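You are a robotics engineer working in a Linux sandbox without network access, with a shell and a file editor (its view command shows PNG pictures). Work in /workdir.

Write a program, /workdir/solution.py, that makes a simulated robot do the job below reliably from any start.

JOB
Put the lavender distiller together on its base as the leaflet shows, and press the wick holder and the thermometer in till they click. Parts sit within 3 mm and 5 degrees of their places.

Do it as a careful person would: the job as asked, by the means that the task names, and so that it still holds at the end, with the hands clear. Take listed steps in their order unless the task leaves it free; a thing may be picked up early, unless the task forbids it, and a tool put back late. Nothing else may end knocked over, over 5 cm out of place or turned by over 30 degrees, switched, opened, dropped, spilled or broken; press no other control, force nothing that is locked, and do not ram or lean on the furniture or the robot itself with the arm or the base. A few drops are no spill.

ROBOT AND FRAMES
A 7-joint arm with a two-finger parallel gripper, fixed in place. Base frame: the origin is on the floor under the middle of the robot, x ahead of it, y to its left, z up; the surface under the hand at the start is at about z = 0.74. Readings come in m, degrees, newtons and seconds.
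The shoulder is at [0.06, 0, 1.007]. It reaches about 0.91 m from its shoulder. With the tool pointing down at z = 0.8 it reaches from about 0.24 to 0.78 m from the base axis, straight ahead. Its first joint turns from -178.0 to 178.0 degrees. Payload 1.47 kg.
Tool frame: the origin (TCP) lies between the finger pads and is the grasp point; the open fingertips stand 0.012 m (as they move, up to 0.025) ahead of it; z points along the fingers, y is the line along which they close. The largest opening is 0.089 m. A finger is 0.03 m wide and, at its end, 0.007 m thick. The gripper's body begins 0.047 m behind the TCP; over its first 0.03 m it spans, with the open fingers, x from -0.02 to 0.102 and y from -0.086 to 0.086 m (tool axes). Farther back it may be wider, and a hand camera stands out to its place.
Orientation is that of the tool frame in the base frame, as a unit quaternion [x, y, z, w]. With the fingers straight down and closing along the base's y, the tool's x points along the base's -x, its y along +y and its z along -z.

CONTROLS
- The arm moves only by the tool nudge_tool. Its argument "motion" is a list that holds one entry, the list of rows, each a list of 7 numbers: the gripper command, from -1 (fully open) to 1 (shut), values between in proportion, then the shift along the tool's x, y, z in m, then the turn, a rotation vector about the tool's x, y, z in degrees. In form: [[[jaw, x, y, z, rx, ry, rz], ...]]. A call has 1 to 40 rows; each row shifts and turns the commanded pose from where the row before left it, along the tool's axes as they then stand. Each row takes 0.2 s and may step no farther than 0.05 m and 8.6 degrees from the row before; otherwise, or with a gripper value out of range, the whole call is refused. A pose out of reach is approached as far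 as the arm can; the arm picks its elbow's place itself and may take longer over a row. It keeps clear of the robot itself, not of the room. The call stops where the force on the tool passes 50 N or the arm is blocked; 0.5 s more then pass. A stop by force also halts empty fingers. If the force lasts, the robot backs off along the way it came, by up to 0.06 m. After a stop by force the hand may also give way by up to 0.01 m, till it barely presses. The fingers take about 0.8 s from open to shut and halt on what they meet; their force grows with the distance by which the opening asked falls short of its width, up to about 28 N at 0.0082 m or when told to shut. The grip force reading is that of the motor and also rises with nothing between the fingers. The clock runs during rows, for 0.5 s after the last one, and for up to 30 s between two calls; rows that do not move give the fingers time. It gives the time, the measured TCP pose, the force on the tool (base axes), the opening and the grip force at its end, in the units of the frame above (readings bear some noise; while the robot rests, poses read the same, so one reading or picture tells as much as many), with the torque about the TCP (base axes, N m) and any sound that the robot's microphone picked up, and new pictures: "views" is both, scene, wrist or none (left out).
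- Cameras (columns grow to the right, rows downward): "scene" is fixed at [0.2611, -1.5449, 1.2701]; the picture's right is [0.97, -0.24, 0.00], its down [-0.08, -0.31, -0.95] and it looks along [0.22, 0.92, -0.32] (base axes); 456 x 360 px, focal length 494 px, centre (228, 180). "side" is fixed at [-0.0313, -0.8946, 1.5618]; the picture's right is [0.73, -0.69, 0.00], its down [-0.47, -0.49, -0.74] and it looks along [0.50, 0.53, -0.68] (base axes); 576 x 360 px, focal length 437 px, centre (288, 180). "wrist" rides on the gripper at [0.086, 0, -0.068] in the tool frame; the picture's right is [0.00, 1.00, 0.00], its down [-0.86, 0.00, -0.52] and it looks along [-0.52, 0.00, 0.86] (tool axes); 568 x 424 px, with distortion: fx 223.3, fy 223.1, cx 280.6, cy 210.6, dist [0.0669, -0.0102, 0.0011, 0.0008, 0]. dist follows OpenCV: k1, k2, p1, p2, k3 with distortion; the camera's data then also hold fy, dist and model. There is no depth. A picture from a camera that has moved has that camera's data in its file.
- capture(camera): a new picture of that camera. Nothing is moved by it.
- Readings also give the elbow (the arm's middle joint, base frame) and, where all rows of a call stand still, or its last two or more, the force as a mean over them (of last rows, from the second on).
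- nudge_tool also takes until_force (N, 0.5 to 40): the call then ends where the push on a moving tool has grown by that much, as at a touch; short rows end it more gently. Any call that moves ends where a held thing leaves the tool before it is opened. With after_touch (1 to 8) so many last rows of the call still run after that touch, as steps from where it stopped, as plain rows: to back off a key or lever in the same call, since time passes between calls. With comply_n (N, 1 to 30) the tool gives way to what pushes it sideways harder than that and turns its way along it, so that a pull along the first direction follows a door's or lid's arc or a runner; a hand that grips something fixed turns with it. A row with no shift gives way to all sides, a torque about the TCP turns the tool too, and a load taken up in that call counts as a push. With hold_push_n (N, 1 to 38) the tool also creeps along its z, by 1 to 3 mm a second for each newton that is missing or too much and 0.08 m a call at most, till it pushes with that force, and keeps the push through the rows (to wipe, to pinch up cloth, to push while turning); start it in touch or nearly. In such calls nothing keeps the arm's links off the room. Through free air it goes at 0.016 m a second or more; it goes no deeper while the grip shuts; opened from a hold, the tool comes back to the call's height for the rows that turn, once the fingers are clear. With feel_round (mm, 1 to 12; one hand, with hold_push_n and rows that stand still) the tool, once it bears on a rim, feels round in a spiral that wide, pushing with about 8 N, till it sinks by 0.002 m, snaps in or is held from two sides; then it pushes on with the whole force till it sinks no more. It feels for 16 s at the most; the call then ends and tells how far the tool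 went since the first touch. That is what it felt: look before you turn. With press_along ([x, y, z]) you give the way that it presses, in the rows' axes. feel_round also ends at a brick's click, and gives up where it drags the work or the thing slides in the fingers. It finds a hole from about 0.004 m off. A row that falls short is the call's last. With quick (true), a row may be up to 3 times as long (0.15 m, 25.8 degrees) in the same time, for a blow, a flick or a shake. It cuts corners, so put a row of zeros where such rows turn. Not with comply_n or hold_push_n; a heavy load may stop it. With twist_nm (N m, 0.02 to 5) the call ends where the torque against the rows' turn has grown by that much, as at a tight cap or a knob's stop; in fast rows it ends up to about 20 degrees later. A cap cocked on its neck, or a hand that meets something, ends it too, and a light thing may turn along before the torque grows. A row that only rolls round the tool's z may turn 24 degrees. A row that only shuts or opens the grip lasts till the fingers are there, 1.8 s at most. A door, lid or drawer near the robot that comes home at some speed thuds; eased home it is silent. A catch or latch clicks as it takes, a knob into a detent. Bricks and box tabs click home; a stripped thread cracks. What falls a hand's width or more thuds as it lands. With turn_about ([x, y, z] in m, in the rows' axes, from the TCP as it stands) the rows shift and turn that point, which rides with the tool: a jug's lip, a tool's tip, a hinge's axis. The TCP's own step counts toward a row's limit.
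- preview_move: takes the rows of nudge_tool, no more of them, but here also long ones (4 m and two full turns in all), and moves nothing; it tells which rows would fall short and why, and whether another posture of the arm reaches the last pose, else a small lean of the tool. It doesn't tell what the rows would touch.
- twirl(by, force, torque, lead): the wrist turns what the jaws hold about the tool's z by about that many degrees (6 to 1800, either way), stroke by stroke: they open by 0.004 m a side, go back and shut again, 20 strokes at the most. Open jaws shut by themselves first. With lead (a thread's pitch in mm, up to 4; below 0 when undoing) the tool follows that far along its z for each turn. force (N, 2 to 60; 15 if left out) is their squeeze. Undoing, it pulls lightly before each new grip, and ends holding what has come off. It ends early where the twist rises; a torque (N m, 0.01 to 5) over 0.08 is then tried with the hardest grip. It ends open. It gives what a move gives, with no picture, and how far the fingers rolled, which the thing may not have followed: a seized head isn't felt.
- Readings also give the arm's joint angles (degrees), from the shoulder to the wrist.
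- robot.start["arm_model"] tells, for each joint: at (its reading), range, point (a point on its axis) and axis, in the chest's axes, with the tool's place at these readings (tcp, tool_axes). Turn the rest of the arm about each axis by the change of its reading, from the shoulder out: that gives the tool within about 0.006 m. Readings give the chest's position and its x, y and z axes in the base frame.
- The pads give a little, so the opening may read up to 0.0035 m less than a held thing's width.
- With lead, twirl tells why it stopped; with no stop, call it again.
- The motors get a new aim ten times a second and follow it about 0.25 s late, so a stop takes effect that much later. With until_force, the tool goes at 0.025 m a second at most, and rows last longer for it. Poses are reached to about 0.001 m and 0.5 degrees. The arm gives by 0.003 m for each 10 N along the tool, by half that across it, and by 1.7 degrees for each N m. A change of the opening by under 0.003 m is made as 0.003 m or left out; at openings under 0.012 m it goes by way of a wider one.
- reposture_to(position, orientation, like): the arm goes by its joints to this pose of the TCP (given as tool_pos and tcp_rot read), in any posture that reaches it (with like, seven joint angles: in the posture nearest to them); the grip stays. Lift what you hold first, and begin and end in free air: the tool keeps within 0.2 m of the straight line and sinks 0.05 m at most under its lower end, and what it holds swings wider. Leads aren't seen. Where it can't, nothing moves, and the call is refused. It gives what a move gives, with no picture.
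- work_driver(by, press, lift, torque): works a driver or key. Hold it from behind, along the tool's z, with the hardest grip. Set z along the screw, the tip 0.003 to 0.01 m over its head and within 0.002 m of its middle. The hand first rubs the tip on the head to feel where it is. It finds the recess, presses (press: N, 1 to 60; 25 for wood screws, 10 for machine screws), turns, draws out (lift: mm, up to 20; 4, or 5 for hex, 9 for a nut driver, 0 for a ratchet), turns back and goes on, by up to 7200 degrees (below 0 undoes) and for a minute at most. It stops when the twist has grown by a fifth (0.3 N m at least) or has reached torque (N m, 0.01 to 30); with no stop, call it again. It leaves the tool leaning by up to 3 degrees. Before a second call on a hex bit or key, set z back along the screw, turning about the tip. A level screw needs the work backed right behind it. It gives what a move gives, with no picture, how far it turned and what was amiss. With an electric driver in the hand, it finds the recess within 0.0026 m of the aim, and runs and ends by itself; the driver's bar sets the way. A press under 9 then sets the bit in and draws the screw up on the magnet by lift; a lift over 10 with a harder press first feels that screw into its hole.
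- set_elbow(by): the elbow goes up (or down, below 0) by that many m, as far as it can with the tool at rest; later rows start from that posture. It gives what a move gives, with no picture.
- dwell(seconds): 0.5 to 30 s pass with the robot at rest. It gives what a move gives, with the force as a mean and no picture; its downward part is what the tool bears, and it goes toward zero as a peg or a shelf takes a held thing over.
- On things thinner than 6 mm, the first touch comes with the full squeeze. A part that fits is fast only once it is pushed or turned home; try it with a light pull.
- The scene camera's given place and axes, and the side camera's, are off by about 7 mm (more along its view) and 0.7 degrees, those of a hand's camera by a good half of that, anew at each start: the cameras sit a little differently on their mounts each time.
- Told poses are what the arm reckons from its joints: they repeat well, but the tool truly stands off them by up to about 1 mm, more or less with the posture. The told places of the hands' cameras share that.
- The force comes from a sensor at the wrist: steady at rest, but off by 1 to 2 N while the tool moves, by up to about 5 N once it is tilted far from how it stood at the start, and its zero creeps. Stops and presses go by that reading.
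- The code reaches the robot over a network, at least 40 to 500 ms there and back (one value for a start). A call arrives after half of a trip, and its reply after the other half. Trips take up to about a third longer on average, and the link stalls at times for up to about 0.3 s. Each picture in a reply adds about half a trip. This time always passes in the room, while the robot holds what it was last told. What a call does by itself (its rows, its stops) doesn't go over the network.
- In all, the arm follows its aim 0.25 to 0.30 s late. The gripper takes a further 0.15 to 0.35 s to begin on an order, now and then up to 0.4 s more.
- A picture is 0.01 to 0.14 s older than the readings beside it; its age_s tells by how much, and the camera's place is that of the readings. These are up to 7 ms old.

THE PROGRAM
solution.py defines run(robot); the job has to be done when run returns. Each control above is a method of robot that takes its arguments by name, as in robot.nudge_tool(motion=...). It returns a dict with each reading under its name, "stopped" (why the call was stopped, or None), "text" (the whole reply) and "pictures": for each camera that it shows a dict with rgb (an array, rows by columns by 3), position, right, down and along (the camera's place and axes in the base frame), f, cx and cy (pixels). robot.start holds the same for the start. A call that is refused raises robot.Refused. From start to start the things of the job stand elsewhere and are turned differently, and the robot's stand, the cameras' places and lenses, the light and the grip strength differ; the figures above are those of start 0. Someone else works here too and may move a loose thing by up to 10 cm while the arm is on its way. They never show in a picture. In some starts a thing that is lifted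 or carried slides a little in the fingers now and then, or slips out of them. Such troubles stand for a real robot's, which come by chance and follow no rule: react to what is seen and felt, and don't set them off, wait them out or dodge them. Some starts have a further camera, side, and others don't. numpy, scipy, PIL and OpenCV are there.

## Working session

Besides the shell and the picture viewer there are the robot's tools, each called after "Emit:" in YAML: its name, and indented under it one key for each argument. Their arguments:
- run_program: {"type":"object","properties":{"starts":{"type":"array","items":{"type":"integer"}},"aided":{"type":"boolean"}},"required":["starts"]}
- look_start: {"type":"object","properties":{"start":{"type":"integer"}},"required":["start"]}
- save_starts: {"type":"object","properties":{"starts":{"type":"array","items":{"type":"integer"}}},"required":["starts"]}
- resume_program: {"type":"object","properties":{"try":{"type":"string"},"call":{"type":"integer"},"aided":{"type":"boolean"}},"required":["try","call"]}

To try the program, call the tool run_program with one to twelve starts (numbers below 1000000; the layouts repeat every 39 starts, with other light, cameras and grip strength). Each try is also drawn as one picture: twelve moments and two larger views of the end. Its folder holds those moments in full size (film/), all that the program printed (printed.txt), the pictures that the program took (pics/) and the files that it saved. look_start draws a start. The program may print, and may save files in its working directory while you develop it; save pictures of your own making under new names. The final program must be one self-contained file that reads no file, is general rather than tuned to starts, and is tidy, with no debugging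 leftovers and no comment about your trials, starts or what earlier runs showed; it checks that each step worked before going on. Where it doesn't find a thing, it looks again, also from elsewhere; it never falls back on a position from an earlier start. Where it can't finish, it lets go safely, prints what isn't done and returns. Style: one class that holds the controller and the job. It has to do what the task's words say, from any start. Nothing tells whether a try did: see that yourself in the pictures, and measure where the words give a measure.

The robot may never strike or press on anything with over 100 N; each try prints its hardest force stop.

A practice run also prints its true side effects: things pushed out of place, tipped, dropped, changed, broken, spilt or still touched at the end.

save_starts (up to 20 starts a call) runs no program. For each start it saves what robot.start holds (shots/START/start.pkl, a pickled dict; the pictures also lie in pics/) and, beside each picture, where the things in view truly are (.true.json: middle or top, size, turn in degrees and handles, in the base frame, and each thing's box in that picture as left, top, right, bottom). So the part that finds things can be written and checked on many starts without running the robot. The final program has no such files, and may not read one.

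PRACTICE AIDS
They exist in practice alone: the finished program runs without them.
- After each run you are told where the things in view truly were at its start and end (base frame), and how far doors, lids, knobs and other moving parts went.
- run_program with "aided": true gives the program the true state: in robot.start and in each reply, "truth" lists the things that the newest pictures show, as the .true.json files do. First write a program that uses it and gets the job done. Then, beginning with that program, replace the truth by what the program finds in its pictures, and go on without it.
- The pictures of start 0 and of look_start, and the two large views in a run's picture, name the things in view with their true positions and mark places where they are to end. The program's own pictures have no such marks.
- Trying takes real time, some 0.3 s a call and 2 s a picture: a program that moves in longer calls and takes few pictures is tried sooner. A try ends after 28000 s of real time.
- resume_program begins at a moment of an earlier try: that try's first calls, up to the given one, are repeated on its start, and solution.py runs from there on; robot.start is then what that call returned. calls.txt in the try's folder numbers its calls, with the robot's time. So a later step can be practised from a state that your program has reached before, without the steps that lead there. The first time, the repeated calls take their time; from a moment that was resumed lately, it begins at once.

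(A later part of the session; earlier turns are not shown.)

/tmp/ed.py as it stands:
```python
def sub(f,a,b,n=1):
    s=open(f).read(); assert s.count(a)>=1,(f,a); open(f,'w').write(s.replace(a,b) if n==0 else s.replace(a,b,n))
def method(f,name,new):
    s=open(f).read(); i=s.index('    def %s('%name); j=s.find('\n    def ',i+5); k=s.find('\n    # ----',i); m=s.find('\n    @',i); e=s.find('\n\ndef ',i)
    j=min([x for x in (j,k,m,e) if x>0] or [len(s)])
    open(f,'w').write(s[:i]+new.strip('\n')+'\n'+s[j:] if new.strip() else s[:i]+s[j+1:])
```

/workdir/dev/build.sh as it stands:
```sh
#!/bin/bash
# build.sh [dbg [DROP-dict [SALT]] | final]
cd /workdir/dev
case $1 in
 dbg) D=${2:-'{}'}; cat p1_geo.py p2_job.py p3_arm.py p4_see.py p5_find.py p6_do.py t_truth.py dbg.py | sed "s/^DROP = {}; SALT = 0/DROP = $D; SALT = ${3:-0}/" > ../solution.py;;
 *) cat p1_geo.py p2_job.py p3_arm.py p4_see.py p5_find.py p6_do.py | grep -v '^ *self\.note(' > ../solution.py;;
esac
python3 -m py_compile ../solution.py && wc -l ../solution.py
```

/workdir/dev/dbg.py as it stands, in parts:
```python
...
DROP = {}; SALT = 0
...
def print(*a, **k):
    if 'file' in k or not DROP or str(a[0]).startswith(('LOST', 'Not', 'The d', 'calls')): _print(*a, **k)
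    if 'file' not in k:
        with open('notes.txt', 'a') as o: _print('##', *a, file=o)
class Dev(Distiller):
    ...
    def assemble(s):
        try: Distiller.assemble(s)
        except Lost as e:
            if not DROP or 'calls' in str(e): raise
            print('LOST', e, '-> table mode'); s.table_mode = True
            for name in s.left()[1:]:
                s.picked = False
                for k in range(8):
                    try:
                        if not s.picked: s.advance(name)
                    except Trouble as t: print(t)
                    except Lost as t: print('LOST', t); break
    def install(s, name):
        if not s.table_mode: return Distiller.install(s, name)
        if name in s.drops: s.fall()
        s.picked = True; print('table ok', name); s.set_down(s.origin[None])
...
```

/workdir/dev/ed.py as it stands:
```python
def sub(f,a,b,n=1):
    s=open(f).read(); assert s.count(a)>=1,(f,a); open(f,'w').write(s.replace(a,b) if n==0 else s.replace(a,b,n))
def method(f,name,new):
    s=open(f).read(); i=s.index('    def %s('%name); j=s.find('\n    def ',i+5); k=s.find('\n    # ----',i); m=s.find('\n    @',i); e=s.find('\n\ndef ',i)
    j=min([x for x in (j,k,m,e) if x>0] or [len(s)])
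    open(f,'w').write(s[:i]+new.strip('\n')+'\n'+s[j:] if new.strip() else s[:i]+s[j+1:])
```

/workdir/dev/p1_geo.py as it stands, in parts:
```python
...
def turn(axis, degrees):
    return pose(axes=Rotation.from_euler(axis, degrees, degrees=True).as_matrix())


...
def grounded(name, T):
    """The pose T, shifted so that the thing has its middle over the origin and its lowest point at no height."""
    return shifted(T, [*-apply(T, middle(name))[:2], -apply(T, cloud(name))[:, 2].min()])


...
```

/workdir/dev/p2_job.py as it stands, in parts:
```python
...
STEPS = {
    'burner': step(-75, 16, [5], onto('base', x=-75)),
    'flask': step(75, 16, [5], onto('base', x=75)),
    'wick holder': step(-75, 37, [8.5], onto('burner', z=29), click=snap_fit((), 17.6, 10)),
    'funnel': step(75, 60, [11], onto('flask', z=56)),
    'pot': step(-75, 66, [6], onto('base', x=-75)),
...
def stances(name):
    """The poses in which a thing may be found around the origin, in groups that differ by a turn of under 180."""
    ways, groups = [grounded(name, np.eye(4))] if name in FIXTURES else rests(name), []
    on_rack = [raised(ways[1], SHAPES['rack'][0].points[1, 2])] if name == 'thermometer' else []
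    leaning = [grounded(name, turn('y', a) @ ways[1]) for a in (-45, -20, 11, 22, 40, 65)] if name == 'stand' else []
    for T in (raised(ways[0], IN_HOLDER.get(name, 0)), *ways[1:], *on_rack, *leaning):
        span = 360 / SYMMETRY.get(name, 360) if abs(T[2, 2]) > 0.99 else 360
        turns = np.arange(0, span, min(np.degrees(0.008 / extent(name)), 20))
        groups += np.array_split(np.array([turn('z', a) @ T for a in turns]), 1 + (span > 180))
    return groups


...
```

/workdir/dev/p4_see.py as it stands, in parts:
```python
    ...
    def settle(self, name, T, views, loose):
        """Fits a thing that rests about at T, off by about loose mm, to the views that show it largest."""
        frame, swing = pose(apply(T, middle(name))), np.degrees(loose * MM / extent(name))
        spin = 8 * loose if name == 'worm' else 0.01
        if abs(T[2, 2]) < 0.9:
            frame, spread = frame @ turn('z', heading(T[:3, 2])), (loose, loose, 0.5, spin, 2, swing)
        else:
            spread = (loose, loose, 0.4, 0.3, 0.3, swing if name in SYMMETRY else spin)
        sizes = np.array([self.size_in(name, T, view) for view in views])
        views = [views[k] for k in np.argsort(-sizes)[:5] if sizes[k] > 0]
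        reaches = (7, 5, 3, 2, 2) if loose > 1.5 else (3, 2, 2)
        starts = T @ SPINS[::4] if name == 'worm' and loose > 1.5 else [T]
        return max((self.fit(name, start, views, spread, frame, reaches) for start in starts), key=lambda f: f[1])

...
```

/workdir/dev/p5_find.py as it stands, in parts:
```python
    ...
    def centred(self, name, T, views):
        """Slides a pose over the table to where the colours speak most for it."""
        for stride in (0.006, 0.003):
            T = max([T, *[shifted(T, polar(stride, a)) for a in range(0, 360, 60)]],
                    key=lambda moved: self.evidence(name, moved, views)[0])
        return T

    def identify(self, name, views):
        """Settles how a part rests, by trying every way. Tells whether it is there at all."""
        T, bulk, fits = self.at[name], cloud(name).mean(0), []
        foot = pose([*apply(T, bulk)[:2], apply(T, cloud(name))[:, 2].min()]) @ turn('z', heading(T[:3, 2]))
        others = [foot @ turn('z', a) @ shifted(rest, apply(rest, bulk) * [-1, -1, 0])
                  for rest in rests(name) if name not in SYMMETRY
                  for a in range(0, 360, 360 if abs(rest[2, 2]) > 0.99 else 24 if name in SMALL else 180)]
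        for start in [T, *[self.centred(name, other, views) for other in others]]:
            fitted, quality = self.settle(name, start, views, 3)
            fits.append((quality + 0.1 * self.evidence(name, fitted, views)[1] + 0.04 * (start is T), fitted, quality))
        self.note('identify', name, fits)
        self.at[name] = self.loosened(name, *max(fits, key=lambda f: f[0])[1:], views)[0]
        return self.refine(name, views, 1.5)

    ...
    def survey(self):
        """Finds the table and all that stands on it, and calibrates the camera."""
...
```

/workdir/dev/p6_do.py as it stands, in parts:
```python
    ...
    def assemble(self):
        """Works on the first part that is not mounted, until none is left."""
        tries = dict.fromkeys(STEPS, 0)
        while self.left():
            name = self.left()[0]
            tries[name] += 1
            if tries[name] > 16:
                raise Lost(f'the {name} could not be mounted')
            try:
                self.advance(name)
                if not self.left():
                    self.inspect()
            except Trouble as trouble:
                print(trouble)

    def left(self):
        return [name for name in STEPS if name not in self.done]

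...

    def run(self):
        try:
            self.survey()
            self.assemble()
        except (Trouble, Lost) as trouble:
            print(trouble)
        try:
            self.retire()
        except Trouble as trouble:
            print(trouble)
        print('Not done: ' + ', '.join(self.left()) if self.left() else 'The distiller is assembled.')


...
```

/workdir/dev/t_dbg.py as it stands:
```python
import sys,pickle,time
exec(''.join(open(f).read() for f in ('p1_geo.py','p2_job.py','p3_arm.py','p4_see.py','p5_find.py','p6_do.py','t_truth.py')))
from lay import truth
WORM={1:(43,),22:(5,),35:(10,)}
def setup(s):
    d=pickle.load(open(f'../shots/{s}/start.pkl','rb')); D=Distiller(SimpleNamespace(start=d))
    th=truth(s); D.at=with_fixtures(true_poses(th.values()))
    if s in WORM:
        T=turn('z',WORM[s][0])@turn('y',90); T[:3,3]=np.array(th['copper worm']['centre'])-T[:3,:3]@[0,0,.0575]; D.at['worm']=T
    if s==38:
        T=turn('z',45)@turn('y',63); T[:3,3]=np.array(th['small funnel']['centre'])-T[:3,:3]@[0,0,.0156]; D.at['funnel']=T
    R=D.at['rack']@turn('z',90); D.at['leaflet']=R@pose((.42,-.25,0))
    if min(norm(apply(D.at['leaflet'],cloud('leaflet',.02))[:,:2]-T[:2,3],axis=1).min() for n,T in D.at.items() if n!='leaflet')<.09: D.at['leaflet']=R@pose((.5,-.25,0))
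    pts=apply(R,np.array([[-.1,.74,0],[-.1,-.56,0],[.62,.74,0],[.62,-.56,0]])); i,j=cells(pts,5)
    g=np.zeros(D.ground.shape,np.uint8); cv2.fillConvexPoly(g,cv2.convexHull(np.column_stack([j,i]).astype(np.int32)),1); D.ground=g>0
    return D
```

```bash
cd /workdir/dev; export OMP_NUM_THREADS=1; python3 - <<'E'
exec(open('ed.py').read())
sub('p2_job.py',"""    leaning = [grounded(name, turn('y', a) @ ways[1]) for a in (-45, -20, 11, 22, 40, 65)] if name == 'stand' else []
""","""    leaning = [grounded(name, turn('y', tilt) @ turn('z', roll))
               for tilt, roll in product((32, 58, 88, 100, 118, 142), range(0, 120, 30)) if name == 'stand']
""")
E
./build.sh dbg; python3 t_re.py 022_start29 stand 188 | tail -12; python3 t_re.py 019_start11 stand 405 | tail -8;  python3 t_re.py 019_start15 stand 304 | tail -8; grep -n "slipped\|DROP stand" ../runs/019_start1[15]/notes.txt
```

```text
1911 ../solution.py
guess tilt 87 [-2.5 -1.2 -1.4] total 9292 e 1.2 q 0.58
guess tilt 87 [-2.5 -1.2 -1.4] total 9292 e 1.2 q 0.58
found tilt 87 [-2.5 -1.2 -1.4] total 9292 e 1.2 q 0.58
true tilt 88 2s
True 0.5784726140267473
way out [0. 0. 0.]
stand True lean 48 w 0.020 to [532.1 519.9 755.7] tilt 0 0s
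true tilt 147 3s
True 0.6897019924948196
way out [-0. -0.  0.]
stand False lean 50 w 0.006 to [118.6 505.9 765.7] tilt 77 5s
way out [0. 0. 0.]
stand False lean 1 w 0.006 to [289.  485.1 765.7] tilt 77 1s
way out [0. 0. 0.]
stand True lean 36 w 0.020 to [650.2 268.2 755.4] tilt 0 0s
way out [0. 0. 0.]
stand False lean 13 w 0.006 to [666.6 162.3 848.4] tilt 139 38s
way out [0. 0. 0.]
stand False lean 39 w 0.006 to [520.3 227.8 765.7] tilt 77 8s
way out [0. 0. 0.]
stand False lean 1 w 0.006 to [419.4 157.8 765.7] tilt 77 1s
way out [0. 0. 0.]
stand True lean 45 w 0.018 to [ 614.5 -125.2  755.2] tilt 0 0s
../runs/019_start11/notes.txt:35:## the flask slipped out of the fingers
../runs/019_start11/notes.txt:108:## the funnel slipped out of the fingers
../runs/019_start11/notes.txt:130:## the funnel slipped out of the fingers
../runs/019_start11/notes.txt:141:## the basket slipped out of the fingers
../runs/019_start11/notes.txt:165:## the pot slipped out of the fingers
../runs/019_start11/notes.txt:177:## DROP stand n 404 h 130 speed 0.02 at [637.7 284.8] base dist 54
../runs/019_start11/notes.txt:178:## the stand slipped out of the fingers
../runs/019_start11/notes.txt:196:## the sieve slipped out of the fingers
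../runs/019_start11/notes.txt:216:## the bucket slipped out of the fingers
../runs/019_start11/notes.txt:235:## the column slipped out of the fingers
../runs/019_start11/notes.txt:272:## the lid slipped out of the fingers
../runs/019_start11/notes.txt:281:## the lid slipped out of the fingers
../runs/019_start11/notes.txt:299:## the helmet slipped out of the fingers
../runs/019_start11/notes.txt:318:## the swan neck slipped out of the fingers
../runs/019_start11/notes.txt:338:## the thermometer slipped out of the fingers
../runs/019_start15/notes.txt:26:## the burner slipped out of the fingers
../runs/019_start15/notes.txt:48:## the flask slipped out of the fingers
../runs/019_start15/notes.txt:62:## the wick holder slipped out of the fingers
../runs/019_start15/notes.txt:104:## the funnel slipped out of the fingers
../runs/019_start15/notes.txt:125:## DROP stand n 303 h 327 speed 0.02 at [ 509.9 -438.3] base dist 350
../runs/019_start15/notes.txt:126:## the stand slipped out of the fingers
../runs/019_start15/notes.txt:134:## the sieve slipped out of the fingers
../runs/019_start15/notes.txt:154:## the bucket slipped out of the fingers
../runs/019_start15/notes.txt:173:## the column slipped out of the fingers
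../runs/019_start15/notes.txt:204:## the worm slipped out of the fingers
../runs/019_start15/notes.txt:212:## the basket slipped out of the fingers
../runs/019_start15/notes.txt:244:## the lid slipped out of the fingers
../runs/019_start15/notes.txt:272:## the swan neck slipped out of the fingers
../runs/019_start15/notes.txt:291:## the thermometer slipped out of the fingers
```

```bash
cd /workdir/dev; export OMP_NUM_THREADS=1; python3 t_re.py 019_start15 stand 304 | tail -16; python3 - <<'E'
import cv2,numpy as np
cv2.imwrite('/tmp/o.png',np.vstack([cv2.imread(f'/tmp/re_{r}.png') for r in ('022_start29','019_start11','019_start15')]))
E
```

```text
guess tilt 98 [ 10.9 -84.5   3.5] total 3952 e 0.9 q 0.20
guess tilt 56 [-26.6 -24.1   7.9] total 2743 e 0.8 q 0.24
guess tilt 32 [-45.7 -28.5  11.1] total 1974 e 0.5 q 0.23
guess tilt 116 [-36.5 -16.   12.8] total 3802 e 0.8 q 0.20
guess tilt 139 [-29.8 -31.1  16.2] total 7201 e 1.9 q 0.30
found tilt 139 [-29.8 -31.1  16.2] total 7201 e 1.9 q 0.30
true tilt 96 11s
False 0.3047915541701014
way out [0. 0. 0.]
stand False lean 13 w 0.006 to [666.6 162.3 848.4] tilt 139 36s
way out [0. 0. 0.]
stand False lean 39 w 0.006 to [520.3 227.8 765.7] tilt 77 9s
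way out [0. 0. 0.]
stand False lean 1 w 0.006 to [419.4 157.8 765.7] tilt 77 1s
way out [0. 0. 0.]
stand True lean 45 w 0.018 to [ 614.5 -125.2  755.2] tilt 0 0s
```

View /tmp/o.png

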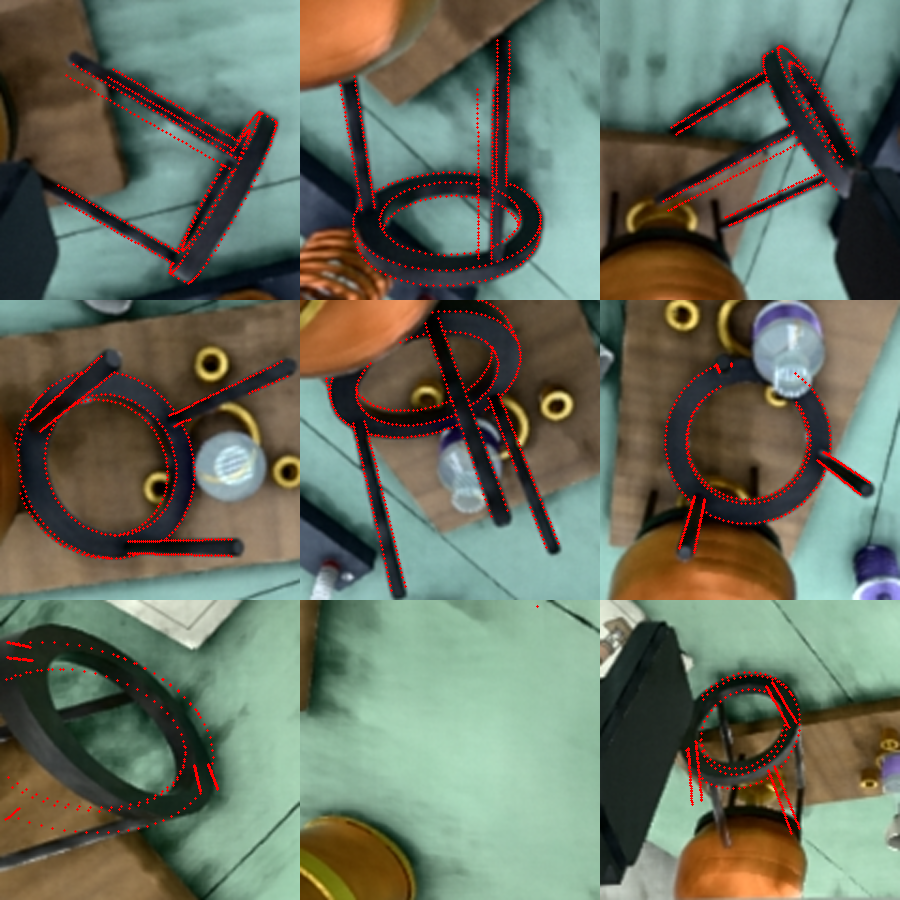

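```bash
cd /workdir/dev; export OMP_NUM_THREADS=1; python3 - <<'E'
exec(open('ed.py').read())
sub('p4_see.py',"spin = 8 * loose if name == 'worm' else 0.01","spin = {'worm': 8, 'stand': 2}.get(name, 0.003) * loose")
sub('p5_find.py',"""        for start in [T, *[self.centred(name, other, views) for other in others]]:""",
"""        rolled = [T @ turn('z', a) for a in (-30, -15, 15, 30) if name == 'stand' and abs(T[2, 2]) < 0.9]
        for start in [T, *rolled, *[self.centred(name, other, views) for other in others]]:""")
method('p6_do.py','run','''
    def run(self):
        """Does the job. Whatever ends it, the hand is left empty and clear."""
        for stage in (self.assemble, self.retire):
            try:
                stage()
            except Exception as reason:
                print(reason)
        print('Not done: ' + ', '.join(self.left()) if self.left() else 'The distiller is assembled.')
''')
sub('p6_do.py',"""        tries = dict.fromkeys(STEPS, 0)
        while self.left():""","""        tries = dict.fromkeys(STEPS, 0)
        self.survey()
        while self.left():""")
sub('dbg.py',"""            if not DROP or 'calls' in str(e): raise""","""            if not DROP or 'calls' in str(e): raise""")
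sub('dbg.py',"""    def install(s, name):""","""        except Trouble: raise
        except Exception: traceback.print_exc(); raise
    def install(s, name):""")
E
tail -32 p6_do.py; ./build.sh dbg; python3 t_re.py 022_start29 stand 188 | tail -4; cat t_plan.py
```

```text
            except Trouble as trouble:
                print(trouble)

    def left(self):
        return [name for name in STEPS if name not in self.done]

    def retire(self):
        """Puts down what is still held and takes the hand clear of everything."""
        try:
            if self.load:
                self.put_back()
        except Trouble as trouble:
            print(trouble)
        if self.load:
            goal = self.tool @ self.held
            self.glide((raised(self.aim, TABLE - goal[2, 3] - 0.02), 0.02), until_force=4)
            self.release(self.tool @ self.held)
        self.rise()
        self.glide((raised(self.aim, 0.03), 0.02))

    def run(self):
        """Does the job. Whatever ends it, the hand is left empty and clear."""
        for stage in (self.assemble, self.retire):
            try:
                stage()
            except Exception as reason:
                print(reason)
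        print('Not done: ' + ', '.join(self.left()) if self.left() else 'The distiller is assembled.')


def run(robot):
    Distiller(robot).run()
1912 ../solution.py
true tilt 88 2s
True 0.5783972587554803
way out [0. 0. 0.]
stand True lean 48 w 0.020 to [532.1 519.9 755.7] tilt 0 0s
exec(open('t_dbg.py').read())
def trial(s,verbose):
    D=setup(s)
    out=[];t0=time.time()
    todo=[(n,False) for n in STEPS]
    if s in WORM: todo=[('worm',True)]+todo
    for n,aside in todo:
        for k in range(4):
            t=time.time()
            m=D.plan(n,D.at['base'][:3,3] if aside else None)
            if not m: out.append(f'FAIL {n}'); D.at[n]=D.goal(n); break
            held=inv(m.hold); sym=SYMMETRY.get(n,24)
            goals=(m.targets[:,None]@SPINS[::24//sym]).reshape(-1,4,4)
            c,p,q=D.stance(n,goals@m.hold,m.grasp.width,LEAVING,apply(held,cloud(n,.008)))
            k=c.argmin()
            D.state['joint angles']=m.posture; D.load=n; D.held=held; D.grasp=m.grasp
            way=D.route(q[k]); D.load=None
            lean=lambda T:int(angle(T[:3,2],-UP))
            if verbose: print(n,m.final,'cost %.1f'%m.grasp.cost,'lean',lean(m.perch),lean(p[k]),m.posture.round(),q[k].round(),'way',None if way is None else len(way),'%.1f %.1fs'%(c[k],time.time()-t))
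            if way is None: out.append(f'NOWAY {n}')
            if lean(p[k])>17 or lean(m.perch)>17 or not m.final or m.grasp.cost>2: out.append(f'{n[:5]}{"" if m.final else "*"}:{lean(m.perch)}/{lean(p[k])}')
            D.at[n]=goals[k]
            if m.final or aside: break
        else: out.append(f'LOOP {n}')
    print(s,'%.0fs'%(time.time()-t0),' '.join(out),flush=True)
a=[int(x) for x in sys.argv[1:]]
for s in a: trial(s,len(a)==1)
```

```bash
cd /workdir/dev; export OMP_NUM_THREADS=1; (python3 t_plan.py $(seq 0 2 38) > /tmp/a.txt 2>&1 &  python3 t_plan.py $(seq 1 2 37) > /tmp/b.txt 2>&1; wait); sort -n /tmp/a.txt /tmp/b.txt | cut -c1-150
```

```text
0 15s wick *:0/0 wick *:65/24 lid:24/24
1 16s worm*:0/0 wick *:0/0 wick *:65/24 sieve:24/23 worm:41/48
2 10s wick *:0/0 wick *:65/23
3 10s wick *:0/0 wick *:65/24
4 9s wick *:0/0 wick *:65/24
5 9s wick *:0/0 wick *:65/24
6 9s wick *:0/0 wick *:65/24 lid:31/32
7 22s flask:24/24 wick *:0/0 wick *:65/24 funne:24/24 stand:31/32 bucke:31/31 worm:31/31 lid:32/32 swan :20/20 therm:32/31
8 8s wick *:0/0 wick *:65/24 stand:24/24
9 7s wick *:0/0 wick *:65/24
10 12s burne:15/15 wick *:0/0 wick *:65/24 baske:31/32 helme:24/24
11 8s wick *:0/0 wick *:65/24 stand:24/24 bucke:32/32 lid:23/24
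12 11s flask:32/31 wick *:65/24 worm:23/23 lid:23/24 helme:24/24 therm:24/23
13 9s wick *:17/17 wick *:65/24 lid:31/31
14 9s wick *:0/0 wick *:65/24
15 12s wick *:0/0 wick *:65/24
16 10s wick *:0/0 wick *:65/24
17 11s wick *:0/0 wick *:65/23 stand:23/24
18 8s wick *:0/0 wick *:65/23
19 15s wick *:0/0 wick *:65/23 stand:24/23 bucke:24/24 worm:24/24 lid:24/24 therm:24/24
20 10s wick *:0/0 wick *:65/24
21 10s flask:32/32 wick *:0/0 wick *:65/24 lid:23/24
22 10s worm*:0/0 wick *:0/0 wick *:65/24 worm:41/48
23 10s wick *:21/21 wick *:65/23
24 7s wick *:0/0 wick *:65/23 pot:24/24 lid:24/24
25 9s wick *:0/0 wick *:65/23
26 20s burne:16/16 wick *:0/0 wick *:65/24 wick :15/15 pot:24/24 sieve:24/23 colum:24/23 baske:23/24 helme:23/23 swan :21/21
27 5s FAIL wick holder
28 5s wick *:65/23 lid:24/23
29 6s wick *:65/24 lid:24/24
30 9s wick *:0/0 wick *:65/23
31 8s wick *:0/0 wick *:65/24
32 11s wick *:33/33 wick *:65/23 stand:24/23 lid:23/23
33 8s wick *:0/0 wick *:65/23
34 10s wick *:0/0 wick *:65/23
35 10s worm*:0/0 wick *:0/0 wick *:65/24 stand:24/24 worm:41/48
36 13s wick *:0/0 wick *:65/23 worm:24/24
37 8s wick *:0/0 wick *:65/24
38 9s wick *:0/0 wick *:65/23 funne:32/31 helme:24/24
```

Emit:
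run_program:
  starts: [30,31,32,33,34,36,37,21,28,26]
  aided: true

```text
start 30: the program ran to its end; ended at 807 s after 393 calls; force stops 0; side effects: none; picture: runs/023_start30/film.png
truly, at the start (base frame, m): distiller base middle [0.621, -0.04, 0.776], turned -1.0 degrees; spirit burner middle [0.412, 0.041, 0.754], turned -166.0 degrees; oil flask middle [0.314, -0.186, 0.768], turned -88.0 degrees; small funnel middle [0.335, -0.033, 0.755], turned 112.0 degrees; cooler stand middle [0.611, -0.232, 0.791], turned 28.0 degrees; copper pot middle [0.717, 0.161, 0.782], turned 73.0 degrees; sieve plate middle [0.364, 0.348, 0.75], turned -44.0 degrees; copper column middle [0.551, 0.26, 0.776], turned -175.0 degrees; lavender basket middle [0.457, 0.308, 0.768], turned -6.0 degrees; onion helmet middle [0.35, 0.127, 0.775], turned 91.0 degrees; cooling bucket middle [0.448, -0.373, 0.779], turned 9.0 degrees; copper worm middle [0.475, -0.205, 0.797], turned -107.0 degrees; bucket lid middle [0.489, -0.548, 0.751], turned -75.0 degrees; swan neck middle [0.345, -0.465, 0.8], turned -90.0 degrees; wick holder middle [0.506, 0.098, 0.749], turned -76.0 degrees; thermometer middle [0.38, -0.19, 0.776], turned -90.0 degrees
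truly, at the end (base frame, m): distiller base middle [0.621, -0.04, 0.776], turned -1.0 degrees; spirit burner middle [0.545, -0.039, 0.77], turned -160.0 degrees; oil flask middle [0.696, -0.042, 0.784], turned -60.0 degrees; small funnel middle [0.695, -0.042, 0.815], turned 96.0 degrees; cooler stand middle [0.696, -0.042, 0.807], turned -1.0 degrees; copper pot middle [0.546, -0.039, 0.848], turned 57.0 degrees; sieve plate middle [0.547, -0.039, 0.889], turned -90.0 degrees; copper column middle [0.547, -0.039, 0.918], turned 154.0 degrees; lavender basket middle [0.548, -0.04, 0.934], turned -97.0 degrees; onion helmet middle [0.546, -0.04, 0.98], turned 66.0 degrees; cooling bucket middle [0.696, -0.041, 0.891], turned 69.0 degrees; copper worm middle [0.696, -0.041, 0.896], turned -70.0 degrees; bucket lid middle [0.696, -0.042, 0.935], turned -32.0 degrees; swan neck middle [0.621, -0.041, 0.994], turned -1.0 degrees; wick holder middle [0.545, -0.039, 0.789], turned -76.0 degrees; thermometer middle [0.646, -0.041, 1.046], turned -60.0 degrees
The distiller is assembled.
calls 393 pics 120 real 1088 cpu 100 sim 806.5 eye [ 3.8  2.6 -5.9] [ 0.2  0.3 -0.3]

start 31: the program ran to its end; ended at 309 s after 152 calls; force stops 0; side effects: none; picture: runs/023_start31/film.png
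truly, at the start (base frame, m): distiller base middle [0.576, 0.035, 0.776], turned -97.0 degrees; spirit burner middle [0.335, -0.068, 0.754], turned -87.0 degrees; oil flask middle [0.406, -0.342, 0.768], turned 75.0 degrees; small funnel middle [0.417, 0.029, 0.755], turned 42.0 degrees; cooler stand middle [0.565, -0.28, 0.791], turned 108.0 degrees; copper pot middle [0.63, 0.299, 0.782], turned 79.0 degrees; sieve plate middle [0.365, 0.239, 0.75], turned 142.0 degrees; copper column middle [0.429, 0.336, 0.776], turned 29.0 degrees; lavender basket middle [0.336, 0.346, 0.768], turned -178.0 degrees; onion helmet middle [0.465, 0.486, 0.775], turned -65.0 degrees; cooling bucket middle [0.414, -0.21, 0.779], turned 56.0 degrees; copper worm middle [0.276, 0.023, 0.797], turned -140.0 degrees; bucket lid middle [0.584, -0.424, 0.751], turned -120.0 degrees; swan neck middle [0.345, -0.365, 0.8], turned -90.0 degrees; wick holder middle [0.286, 0.158, 0.749], turned -22.0 degrees; thermometer middle [0.38, -0.09, 0.776], turned -90.0 degrees
truly, at the end (base frame, m): distiller base middle [0.576, 0.035, 0.776], turned -97.0 degrees; spirit burner middle [0.586, 0.11, 0.77], turned -109.0 degrees; oil flask middle [0.566, -0.04, 0.784], turned 98.0 degrees; small funnel middle [0.417, 0.029, 0.755], turned 42.0 degrees; cooler stand middle [0.565, -0.28, 0.791], turned 108.0 degrees; copper pot middle [0.63, 0.299, 0.782], turned 79.0 degrees; sieve plate middle [0.365, 0.239, 0.75], turned 142.0 degrees; copper column middle [0.429, 0.336, 0.776], turned 29.0 degrees; lavender basket middle [0.336, 0.346, 0.768], turned -178.0 degrees; onion helmet middle [0.465, 0.486, 0.775], turned -65.0 degrees; cooling bucket middle [0.414, -0.21, 0.779], turned 56.0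 degrees; copper worm middle [0.276, 0.023, 0.797], turned -140.0 degrees; bucket lid middle [0.584, -0.424, 0.751], turned -120.0 degrees; swan neck middle [0.345, -0.365, 0.8], turned -90.0 degrees; wick holder middle [0.353, 0.214, 0.749], turned 146.0 degrees; thermometer middle [0.38, -0.09, 0.776], turned -90.0 degrees
the wick holder moved
the wick holder stands otherwise than it seemed
the wick holder stands otherwise than it seemed
the wick holder stands otherwise than it seemed
the wick holder cannot be taken as it seems to lie
DBG ABORT the wick holder stands otherwise than it seemed
Not done: wick holder, funnel, pot, stand, sieve, bucket, column, worm, basket, lid, helmet, swan neck, thermometer
calls 152 pics 51 real 510 cpu 94 sim 308.7 eye [ 0.9  0.  -3.6] [-0.2 -0.1  0.3]

start 32: the program ran to its end; ended at 257 s after 137 calls; force stops 0; side effects: none; picture: runs/023_start32/film.png
truly, at the start (base frame, m): distiller base middle [0.581, -0.201, 0.776], turned -5.0 degrees; spirit burner middle [0.404, -0.019, 0.754], turned 32.0 degrees; oil flask middle [0.455, -0.337, 0.768], turned -29.0 degrees; small funnel middle [0.315, -0.208, 0.755], turned 39.0 degrees; cooler stand middle [0.611, -0.529, 0.791], turned -66.0 degrees; copper pot middle [0.658, -0.02, 0.782], turned -80.0 degrees; sieve plate middle [0.34, 0.064, 0.75], turned -50.0 degrees; copper column middle [0.486, 0.009, 0.776], turned -85.0 degrees; lavender basket middle [0.474, 0.103, 0.768], turned -91.0 degrees; onion helmet middle [0.547, 0.29, 0.775], turned -122.0 degrees; cooling bucket middle [0.445, -0.444, 0.779], turned 160.0 degrees; copper worm middle [0.32, -0.086, 0.797], turned 82.0 degrees; bucket lid middle [0.484, -0.648, 0.751],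 turned -99.0 degrees; swan neck middle [0.345, -0.565, 0.8], turned -90.0 degrees; wick holder middle [0.281, -0.019, 0.749], turned -144.0 degrees; thermometer middle [0.38, -0.29, 0.776], turned -90.0 degrees
truly, at the end (base frame, m): distiller base middle [0.581, -0.201, 0.776], turned -5.0 degrees; spirit burner middle [0.507, -0.194, 0.77], turned 12.0 degrees; oil flask middle [0.656, -0.207, 0.784], turned -3.0 degrees; small funnel middle [0.315, -0.208, 0.755], turned 39.0 degrees; cooler stand middle [0.611, -0.529, 0.791], turned -66.0 degrees; copper pot middle [0.658, -0.02, 0.782], turned -80.0 degrees; sieve plate middle [0.34, 0.064, 0.75], turned -50.0 degrees; copper column middle [0.486, 0.009, 0.776], turned -85.0 degrees; lavender basket middle [0.474, 0.103, 0.768], turned -91.0 degrees; onion helmet middle [0.547, 0.29, 0.775], turned -122.0 degrees; cooling bucket middle [0.445, -0.444, 0.779], turned 160.0 degrees; copper worm middle [0.32, -0.086, 0.797], turned 82.0 degrees; bucket lid middle [0.484, -0.648, 0.751], turned -99.0 degrees; swan neck middle [0.345, -0.565, 0.8], turned -90.0 degrees; wick holder middle [0.281, -0.019, 0.749], turned -144.0 degrees; thermometer middle [0.38, -0.29, 0.776], turned -90.0 degrees
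the wick holder cannot be taken as it seems to lie
the wick holder is nowhere to be seen
Not done: wick holder, funnel, pot, stand, sieve, bucket, column, worm, basket, lid, helmet, swan neck, thermometer
calls 137 pics 50 real 503 cpu 109 sim 257.3 eye [-1.2  2.   1.6] [ 0.5  0.3 -0.1]

start 33: the program ran to its end; ended at 1122 s after 522 calls; force stops 0; side effects: none; picture: runs/023_start33/film.png
truly, at the start (base frame, m): distiller base middle [0.625, -0.049, 0.776], turned -178.0 degrees; spirit burner middle [0.292, -0.056, 0.754], turned 5.0 degrees; oil flask middle [0.309, -0.273, 0.768], turned -30.0 degrees; small funnel middle [0.356, 0.04, 0.755], turned 5.0 degrees; cooler stand middle [0.603, -0.279, 0.791], turned 156.0 degrees; copper pot middle [0.566, 0.141, 0.782], turned -86.0 degrees; sieve plate middle [0.438, 0.242, 0.75], turned 3.0 degrees; copper column middle [0.443, 0.119, 0.776], turned 34.0 degrees; lavender basket middle [0.394, 0.339, 0.768], turned 153.0 degrees; onion helmet middle [0.671, 0.334, 0.775], turned 177.0 degrees; cooling bucket middle [0.458, -0.397, 0.779], turned -83.0 degrees; copper worm middle [0.456, -0.197, 0.797], turned -114.0 degrees; bucket lid middle [0.62, -0.47, 0.751], turned 3.0 degrees; swan neck middle [0.345, -0.465, 0.8], turned -90.0 degrees; wick holder middle [0.666, 0.103, 0.749], turned -7.0 degrees; thermometer middle [0.38, -0.19, 0.776], turned -90.0 degrees
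truly, at the end (base frame, m): distiller base middle [0.624, -0.05, 0.776], turned -178.0 degrees; spirit burner middle [0.699, -0.047, 0.77], turned -79.0 degrees; oil flask middle [0.549, -0.052, 0.784], turned 18.0 degrees; small funnel middle [0.548, -0.052, 0.815], turned -55.0 degrees; cooler stand middle [0.549, -0.052, 0.807], turned -178.0 degrees; copper pot middle [0.7, -0.046, 0.848], turned -99.0 degrees; sieve plate middle [0.701, -0.046, 0.889], turned 5.0 degrees; copper column middle [0.7, -0.046, 0.918], turned 21.0 degrees; lavender basket middle [0.7, -0.045, 0.934], turned 91.0 degrees; onion helmet middle [0.7, -0.045, 0.98], turned 134.0 degrees; cooling bucket middle [0.55, -0.052, 0.891], turned -35.0 degrees; copper worm middle [0.55, -0.052, 0.896], turned -98.0 degrees; bucket lid middle [0.55, -0.052, 0.935], turned 52.0 degrees; swan neck middle [0.625, -0.048, 0.994], turned -177.0 degrees; wick holder middle [0.699, -0.047, 0.789], turned -40.0 degrees; thermometer middle [0.6, -0.049, 1.046], turned -58.0 degrees
the stand did not stay in its place
the lid slipped out of the fingers
the swan neck slipped out of the fingers
The distiller is assembled.
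calls 522 pics 159 real 1347 cpu 132 sim 1121.5 eye [-1.5 -7.3  2.8] [ 0.2 -0.1  0.3]

start 34: the program ran to its end; ended at 1114 s after 551 calls; force stops 0; side effects: none; picture: runs/023_start34/film.png
truly, at the start (base frame, m): distiller base middle [0.53, -0.127, 0.776], turned -89.0 degrees; spirit burner middle [0.659, -0.08, 0.754], turned 113.0 degrees; oil flask middle [0.358, -0.355, 0.768], turned 128.0 degrees; small funnel middle [0.436, 0.072, 0.755], turned -173.0 degrees; cooler stand middle [0.618, -0.36, 0.791], turned 115.0 degrees; copper pot middle [0.746, 0.151, 0.782], turned -115.0 degrees; sieve plate middle [0.444, 0.206, 0.75], turned -95.0 degrees; copper column middle [0.59, 0.255, 0.776], turned 86.0 degrees; lavender basket middle [0.308, 0.018, 0.768], turned -51.0 degrees; onion helmet middle [0.339, 0.127, 0.775], turned -149.0 degrees; cooling bucket middle [0.459, -0.395, 0.779], turned -106.0 degrees; copper worm middle [0.303, -0.09, 0.797], turned 166.0 degrees; bucket lid middle [0.453, -0.588, 0.751], turned 51.0 degrees; swan neck middle [0.345, -0.515, 0.8], turned -90.0 degrees; wick holder middle [0.489, 0.05, 0.749], turned -175.0 degrees; thermometer middle [0.38, -0.24, 0.776], turned -90.0 degrees
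truly, at the end (base frame, m): distiller base middle [0.53, -0.127, 0.776], turned -89.0 degrees; spirit burner middle [0.53, -0.052, 0.77], turned 113.0 degrees; oil flask middle [0.531, -0.202, 0.784], turned 142.0 degrees; small funnel middle [0.531, -0.202, 0.815], turned 143.0 degrees; cooler stand middle [0.531, -0.202, 0.807], turned 31.0 degrees; copper pot middle [0.529, -0.052, 0.848], turned -129.0 degrees; sieve plate middle [0.529, -0.052, 0.889], turned -144.0 degrees; copper column middle [0.529, -0.051, 0.918], turned 57.0 degrees; lavender basket middle [0.529, -0.051, 0.934], turned -92.0 degrees; onion helmet middle [0.529, -0.052, 0.98], turned -178.0 degrees; cooling bucket middle [0.531, -0.202, 0.891], turned -75.0 degrees; copper worm middle [0.531, -0.202, 0.896], turned 143.0 degrees; bucket lid middle [0.531, -0.202, 0.935], turned 74.0 degrees; swan neck middle [0.531, -0.127, 0.994], turned -89.0 degrees; wick holder middle [0.53, -0.052, 0.789], turned 51.0 degrees; thermometer middle [0.531, -0.152, 1.046], turned -73.0 degrees
the wick holder cannot be taken as it seems to lie
the funnel slipped out of the fingers
the sieve slipped out of the fingers
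the worm is not where it was
the basket moved
the lid slipped out of the fingers
The distiller is assembled.
calls 551 pics 174 real 1413 cpu 159 sim 1113.6 eye [-5.   3.2  1.1] [-0.1 -0.1 -0.1]

start 36: the program ran to its end; ended at 843 s after 465 calls; force stops 0; side effects: none; picture: runs/023_start36/film.png
truly, at the start (base frame, m): distiller base middle [0.477, 0.516, 0.776], turned 43.0 degrees; spirit burner middle [0.139, 0.377, 0.754], turned 46.0 degrees; oil flask middle [0.424, 0.206, 0.768], turned -58.0 degrees; small funnel middle [0.216, 0.393, 0.763], turned -146.0 degrees; cooler stand middle [0.585, 0.37, 0.791], turned -70.0 degrees; copper pot middle [0.243, 0.649, 0.782], turned -56.0 degrees; sieve plate middle [0.021, 0.528, 0.75], turned 77.0 degrees; copper column middle [0.423, 0.656, 0.776], turned 114.0 degrees; lavender basket middle [0.08, 0.602, 0.768], turned 117.0 degrees; onion helmet middle [0.136, 0.756, 0.775], turned -68.0 degrees; cooling bucket middle [0.559, 0.198, 0.779], turned -81.0 degrees; copper worm middle [0.245, 0.296, 0.797], turned 79.0 degrees; bucket lid middle [0.693, 0.142, 0.751], turned 27.0 degrees; swan neck middle [0.502, 0.057, 0.8], turned -45.0 degrees; wick holder middle [0.101, 0.424, 0.749], turned -52.0 degrees; thermometer middle [0.332, 0.276, 0.776], turned -45.0 degrees
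truly, at the end (base frame, m): distiller base middle [0.477, 0.516, 0.776], turned 43.0 degrees; spirit burner middle [0.423, 0.465, 0.77], turned 36.0 degrees; oil flask middle [0.533, 0.568, 0.784], turned -45.0 degrees; small funnel middle [0.533, 0.568, 0.815], turned -178.0 degrees; cooler stand middle [0.532, 0.567, 0.807], turned -77.0 degrees; copper pot middle [0.424, 0.464, 0.848], turned -73.0 degrees; sieve plate middle [0.425, 0.465, 0.889], turned 16.0 degrees; copper column middle [0.424, 0.464, 0.918], turned 97.0 degrees; lavender basket middle [0.425, 0.464, 0.934], turned 70.0 degrees; onion helmet middle [0.425, 0.464, 0.98], turned -113.0 degrees; cooling bucket middle [0.532, 0.567, 0.891], turned -37.0 degrees; copper worm middle [0.533, 0.567, 0.896], turned 82.0 degrees; bucket lid middle [0.532, 0.567, 0.935], turned 56.0 degrees; swan neck middle [0.479, 0.515, 0.994], turned 44.0 degrees; wick holder middle [0.423, 0.465, 0.789], turned 46.0 degrees; thermometer middle [0.497, 0.532, 1.046], turned -59.0 degrees
the sieve slipped out of the fingers
the sieve moved
The distiller is assembled.
calls 465 pics 141 real 1142 cpu 124 sim 843.2 eye [ 3.1 -4.5 -6.4] [-0.1 -0.5 -0.4]

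start 37: the program ran to its end; ended at 845 s after 434 calls; force stops 0; side effects: none; picture: runs/023_start37/film.png
truly, at the start (base frame, m): distiller base middle [0.494, 0.332, 0.776], turned -31.0 degrees; spirit burner middle [0.123, 0.557, 0.754], turned -174.0 degrees; oil flask middle [0.473, 0.104, 0.768], turned -165.0 degrees; small funnel middle [0.379, 0.141, 0.755], turned -42.0 degrees; cooler stand middle [0.702, 0.197, 0.791], turned -8.0 degrees; copper pot middle [0.152, 0.391, 0.782], turned -87.0 degrees; sieve plate middle [0.265, 0.317, 0.75], turned -35.0 degrees; copper column middle [0.094, 0.648, 0.776], turned 105.0 degrees; lavender basket middle [0.346, 0.49, 0.768], turned -153.0 degrees; onion helmet middle [0.232, 0.584, 0.775], turned 53.0 degrees; cooling bucket middle [0.607, 0.096, 0.779], turned 136.0 degrees; copper worm middle [0.399, 0.209, 0.798], turned -45.0 degrees; bucket lid middle [0.787, 0.053, 0.751], turned 133.0 degrees; swan neck middle [0.608, -0.049, 0.8], turned -45.0 degrees; wick holder middle [0.237, 0.239, 0.749], turned 13.0 degrees; thermometer middle [0.438, 0.17, 0.776], turned -45.0 degrees
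truly, at the end (base frame, m): distiller base middle [0.494, 0.332, 0.776], turned -31.0 degrees; spirit burner middle [0.43, 0.371, 0.77], turned 177.0 degrees; oil flask middle [0.56, 0.294, 0.784], turned -151.0 degrees; small funnel middle [0.56, 0.293, 0.815], turned -39.0 degrees; cooler stand middle [0.559, 0.294, 0.807], turned -30.0 degrees; copper pot middle [0.431, 0.369, 0.848], turned -117.0 degrees; sieve plate middle [0.432, 0.369, 0.889], turned 9.0 degrees; copper column middle [0.432, 0.369, 0.918], turned 60.0 degrees; lavender basket middle [0.432, 0.37, 0.934], turned -168.0 degrees; onion helmet middle [0.432, 0.37, 0.98], turned 22.0 degrees; cooling bucket middle [0.56, 0.294, 0.891], turned 151.0 degrees; copper worm middle [0.56, 0.293, 0.896], turned -50.0 degrees; bucket lid middle [0.56, 0.293, 0.935], turned 177.0 degrees; swan neck middle [0.496, 0.331, 0.994], turned -31.0 degrees; wick holder middle [0.43, 0.371, 0.789], turned 118.0 degrees; thermometer middle [0.517, 0.319, 1.046], turned -45.0 degrees
the burner moved
the wick holder stands otherwise than it seemed
The distiller is assembled.
calls 434 pics 135 real 1118 cpu 117 sim 844.8 eye [-0.1 -1.2 -0.1] [-0.  -0.2  0.2]

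start 21: the program did not end by itself; ended at 24 s after 20 calls; force stops 0; side effects: none; picture: runs/023_start21/film.png
truly, at the start (base frame, m): distiller base middle [0.559, 0.369, 0.776], turned -144.0 degrees; spirit burner middle [0.255, 0.266, 0.754], turned -19.0 degrees; oil flask middle [0.881, -0.059, 0.768], turned 57.0 degrees; small funnel middle [0.597, 0.124, 0.755], turned -65.0 degrees; cooler stand middle [0.658, 0.207, 0.791], turned -36.0 degrees; copper pot middle [0.449, 0.578, 0.782], turned -63.0 degrees; sieve plate middle [0.208, 0.382, 0.75], turned -70.0 degrees; copper column middle [0.333, 0.362, 0.776], turned 123.0 degrees; lavender basket middle [0.347, 0.465, 0.768], turned 12.0 degrees; onion helmet middle [0.312, 0.662, 0.775], turned -179.0 degrees; cooling bucket middle [0.698, 0.001, 0.779], turned 55.0 degrees; copper worm middle [0.387, 0.128, 0.797], turned -31.0 degrees; bucket lid middle [0.832, 0.056, 0.751], turned -41.0 degrees; swan neck middle [0.644, -0.085, 0.8], turned -45.0 degrees; wick holder middle [0.432, 0.05, 0.749], turned -124.0 degrees; thermometer middle [0.474, 0.134, 0.776], turned -45.0 degrees
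truly, at the end (base frame, m): distiller base middle [0.559, 0.369, 0.776], turned -144.0 degrees; spirit burner middle [0.255, 0.266, 0.754], turned -19.0 degrees; oil flask middle [0.881, -0.059, 0.768], turned 57.0 degrees; small funnel middle [0.597, 0.124, 0.755], turned -65.0 degrees; cooler stand middle [0.658, 0.207, 0.791], turned -36.0 degrees; copper pot middle [0.449, 0.578, 0.782], turned -63.0 degrees; sieve plate middle [0.208, 0.382, 0.75], turned -70.0 degrees; copper column middle [0.333, 0.362, 0.776], turned 123.0 degrees; lavender basket middle [0.347, 0.465, 0.768], turned 12.0 degrees; onion helmet middle [0.312, 0.662, 0.775], turned -179.0 degrees; cooling bucket middle [0.698, 0.001, 0.779], turned 55.0 degrees; copper worm middle [0.387, 0.128, 0.797], turned -31.0 degrees; bucket lid middle [0.832, 0.056, 0.751], turned -41.0 degrees; swan neck middle [0.644, -0.085, 0.8], turned -45.0 degrees; wick holder middle [0.432, 0.05, 0.749], turned -124.0 degrees; thermometer middle [0.474, 0.134, 0.776], turned -45.0 degrees

start 28: the program ran to its end; ended at 774 s after 393 calls; force stops 0; side effects: none; picture: runs/023_start28/film.png
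truly, at the start (base frame, m): distiller base middle [0.631, -0.189, 0.776], turned -175.0 degrees; spirit burner middle [0.482, 0.204, 0.754], turned -110.0 degrees; oil flask middle [0.407, -0.631, 0.768], turned 2.0 degrees; small funnel middle [0.338, -0.168, 0.755], turned -18.0 degrees; cooler stand middle [0.587, -0.47, 0.791], turned 12.0 degrees; copper pot middle [0.592, 0.005, 0.782], turned -15.0 degrees; sieve plate middle [0.362, 0.175, 0.75], turned -158.0 degrees; copper column middle [0.333, 0.03, 0.776], turned 137.0 degrees; lavender basket middle [0.448, 0.089, 0.768], turned 137.0 degrees; onion helmet middle [0.662, 0.171, 0.775], turned -63.0 degrees; cooling bucket middle [0.446, -0.401, 0.779], turned -130.0 degrees; copper worm middle [0.32, -0.349, 0.797], turned -62.0 degrees; bucket lid middle [0.559, -0.62, 0.751], turned -179.0 degrees; swan neck middle [0.345, -0.565, 0.8], turned -90.0 degrees; wick holder middle [0.337, -0.414, 0.749], turned 15.0 degrees; thermometer middle [0.38, -0.29, 0.776], turned -90.0 degrees
truly, at the end (base frame, m): distiller base middle [0.631, -0.189, 0.776], turned -175.0 degrees; spirit burner middle [0.706, -0.183, 0.77], turned -152.0 degrees; oil flask middle [0.556, -0.195, 0.784], turned 38.0 degrees; small funnel middle [0.555, -0.195, 0.815], turned -46.0 degrees; cooler stand middle [0.556, -0.196, 0.807], turned 65.0 degrees; copper pot middle [0.705, -0.182, 0.848], turned -25.0 degrees; sieve plate middle [0.706, -0.182, 0.889], turned 162.0 degrees; copper column middle [0.705, -0.182, 0.918], turned 112.0 degrees; lavender basket middle [0.706, -0.183, 0.934], turned 97.0 degrees; onion helmet middle [0.705, -0.182, 0.98], turned -89.0 degrees; cooling bucket middle [0.556, -0.195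, 0.891], turned -94.0 degrees; copper worm middle [0.556, -0.195, 0.896], turned -32.0 degrees; bucket lid middle [0.556, -0.195, 0.935], turned -160.0 degrees; swan neck middle [0.63, -0.189, 0.994], turned -175.0 degrees; wick holder middle [0.706, -0.183, 0.789], turned 35.0 degrees; thermometer middle [0.605, -0.191, 1.046], turned -70.0 degrees
The distiller is assembled.
calls 393 pics 119 real 980 cpu 94 sim 773.7 eye [-0.7  3.9  4.3] [ 0.1 -0.5 -0.3]

start 26: the program ran to its end; ended at 1145 s after 579 calls; force stops 0; side effects: none; picture: runs/023_start26/film.png
truly, at the start (base frame, m): distiller base middle [0.662, 0.352, 0.776], turned -135.0 degrees; spirit burner middle [0.275, 0.34, 0.754], turned 125.0 degrees; oil flask middle [0.795, -0.14, 0.768], turned -22.0 degrees; small funnel middle [0.334, 0.548, 0.755], turned -15.0 degrees; cooler stand middle [0.743, 0.174, 0.791], turned 55.0 degrees; copper pot middle [0.435, 0.38, 0.782], turned -88.0 degrees; sieve plate middle [0.214, 0.485, 0.75], turned -127.0 degrees; copper column middle [0.475, 0.234, 0.776], turned -127.0 degrees; lavender basket middle [0.171, 0.416, 0.768], turned -27.0 degrees; onion helmet middle [0.45, 0.581, 0.775], turned -108.0 degrees; cooling bucket middle [0.672, 0.072, 0.779], turned 143.0 degrees; copper worm middle [0.337, 0.245, 0.797], turned 126.0 degrees; bucket lid middle [0.576, 0.004, 0.751], turned -47.0 degrees; swan neck middle [0.679, -0.12, 0.8], turned -45.0 degrees; wick holder middle [0.133, 0.359, 0.749], turned -114.0 degrees; thermometer middle [0.509, 0.099, 0.776], turned -45.0 degrees
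truly, at the end (base frame, m): distiller base middle [0.662, 0.352, 0.776], turned -135.0 degrees; spirit burner middle [0.716, 0.405, 0.77], turned 96.0 degrees; oil flask middle [0.608, 0.299, 0.784], turned 18.0 degrees; small funnel middle [0.608, 0.299, 0.815], turned -45.0 degrees; cooler stand middle [0.609, 0.299, 0.807], turned -15.0 degrees; copper pot middle [0.716, 0.404, 0.848], turned -103.0 degrees; sieve plate middle [0.716, 0.404, 0.889], turned -172.0 degrees; copper column middle [0.716, 0.404, 0.918], turned -127.0 degrees; lavender basket middle [0.716, 0.404, 0.934], turned -72.0 degrees; onion helmet middle [0.404, 0.503, 0.769], turned 32.0 degrees; cooling bucket middle [0.61, 0.299, 0.891], turned 157.0 degrees; copper worm middle [0.61, 0.299, 0.896], turned 105.0 degrees; bucket lid middle [0.61, 0.299, 0.935], turned -32.0 degrees; swan neck middle [0.679, -0.12, 0.8], turned -45.0 degrees; wick holder middle [0.716, 0.405, 0.789], turned 86.0 degrees; thermometer middle [0.509, 0.099, 0.776], turned -45.0 degrees
the wick holder slipped out of the fingers
the bucket slipped out of the fingers
the basket cannot be set down as it is held
the basket cannot be set down as it is held
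the helmet cannot be set down as it is held
the helmet cannot be set down as it is held
the helmet slipped out of the fingers
the helmet cannot be set down as it is held
the helmet cannot be set down as it is held
DBG ABORT the helmet cannot be set down as it is held
Not done: helmet, swan neck, thermometer
calls 579 pics 177 real 1340 cpu 156 sim 1145.3 eye [-1.1  1.6  4.5] [ 0.3 -0.   0.1]
```

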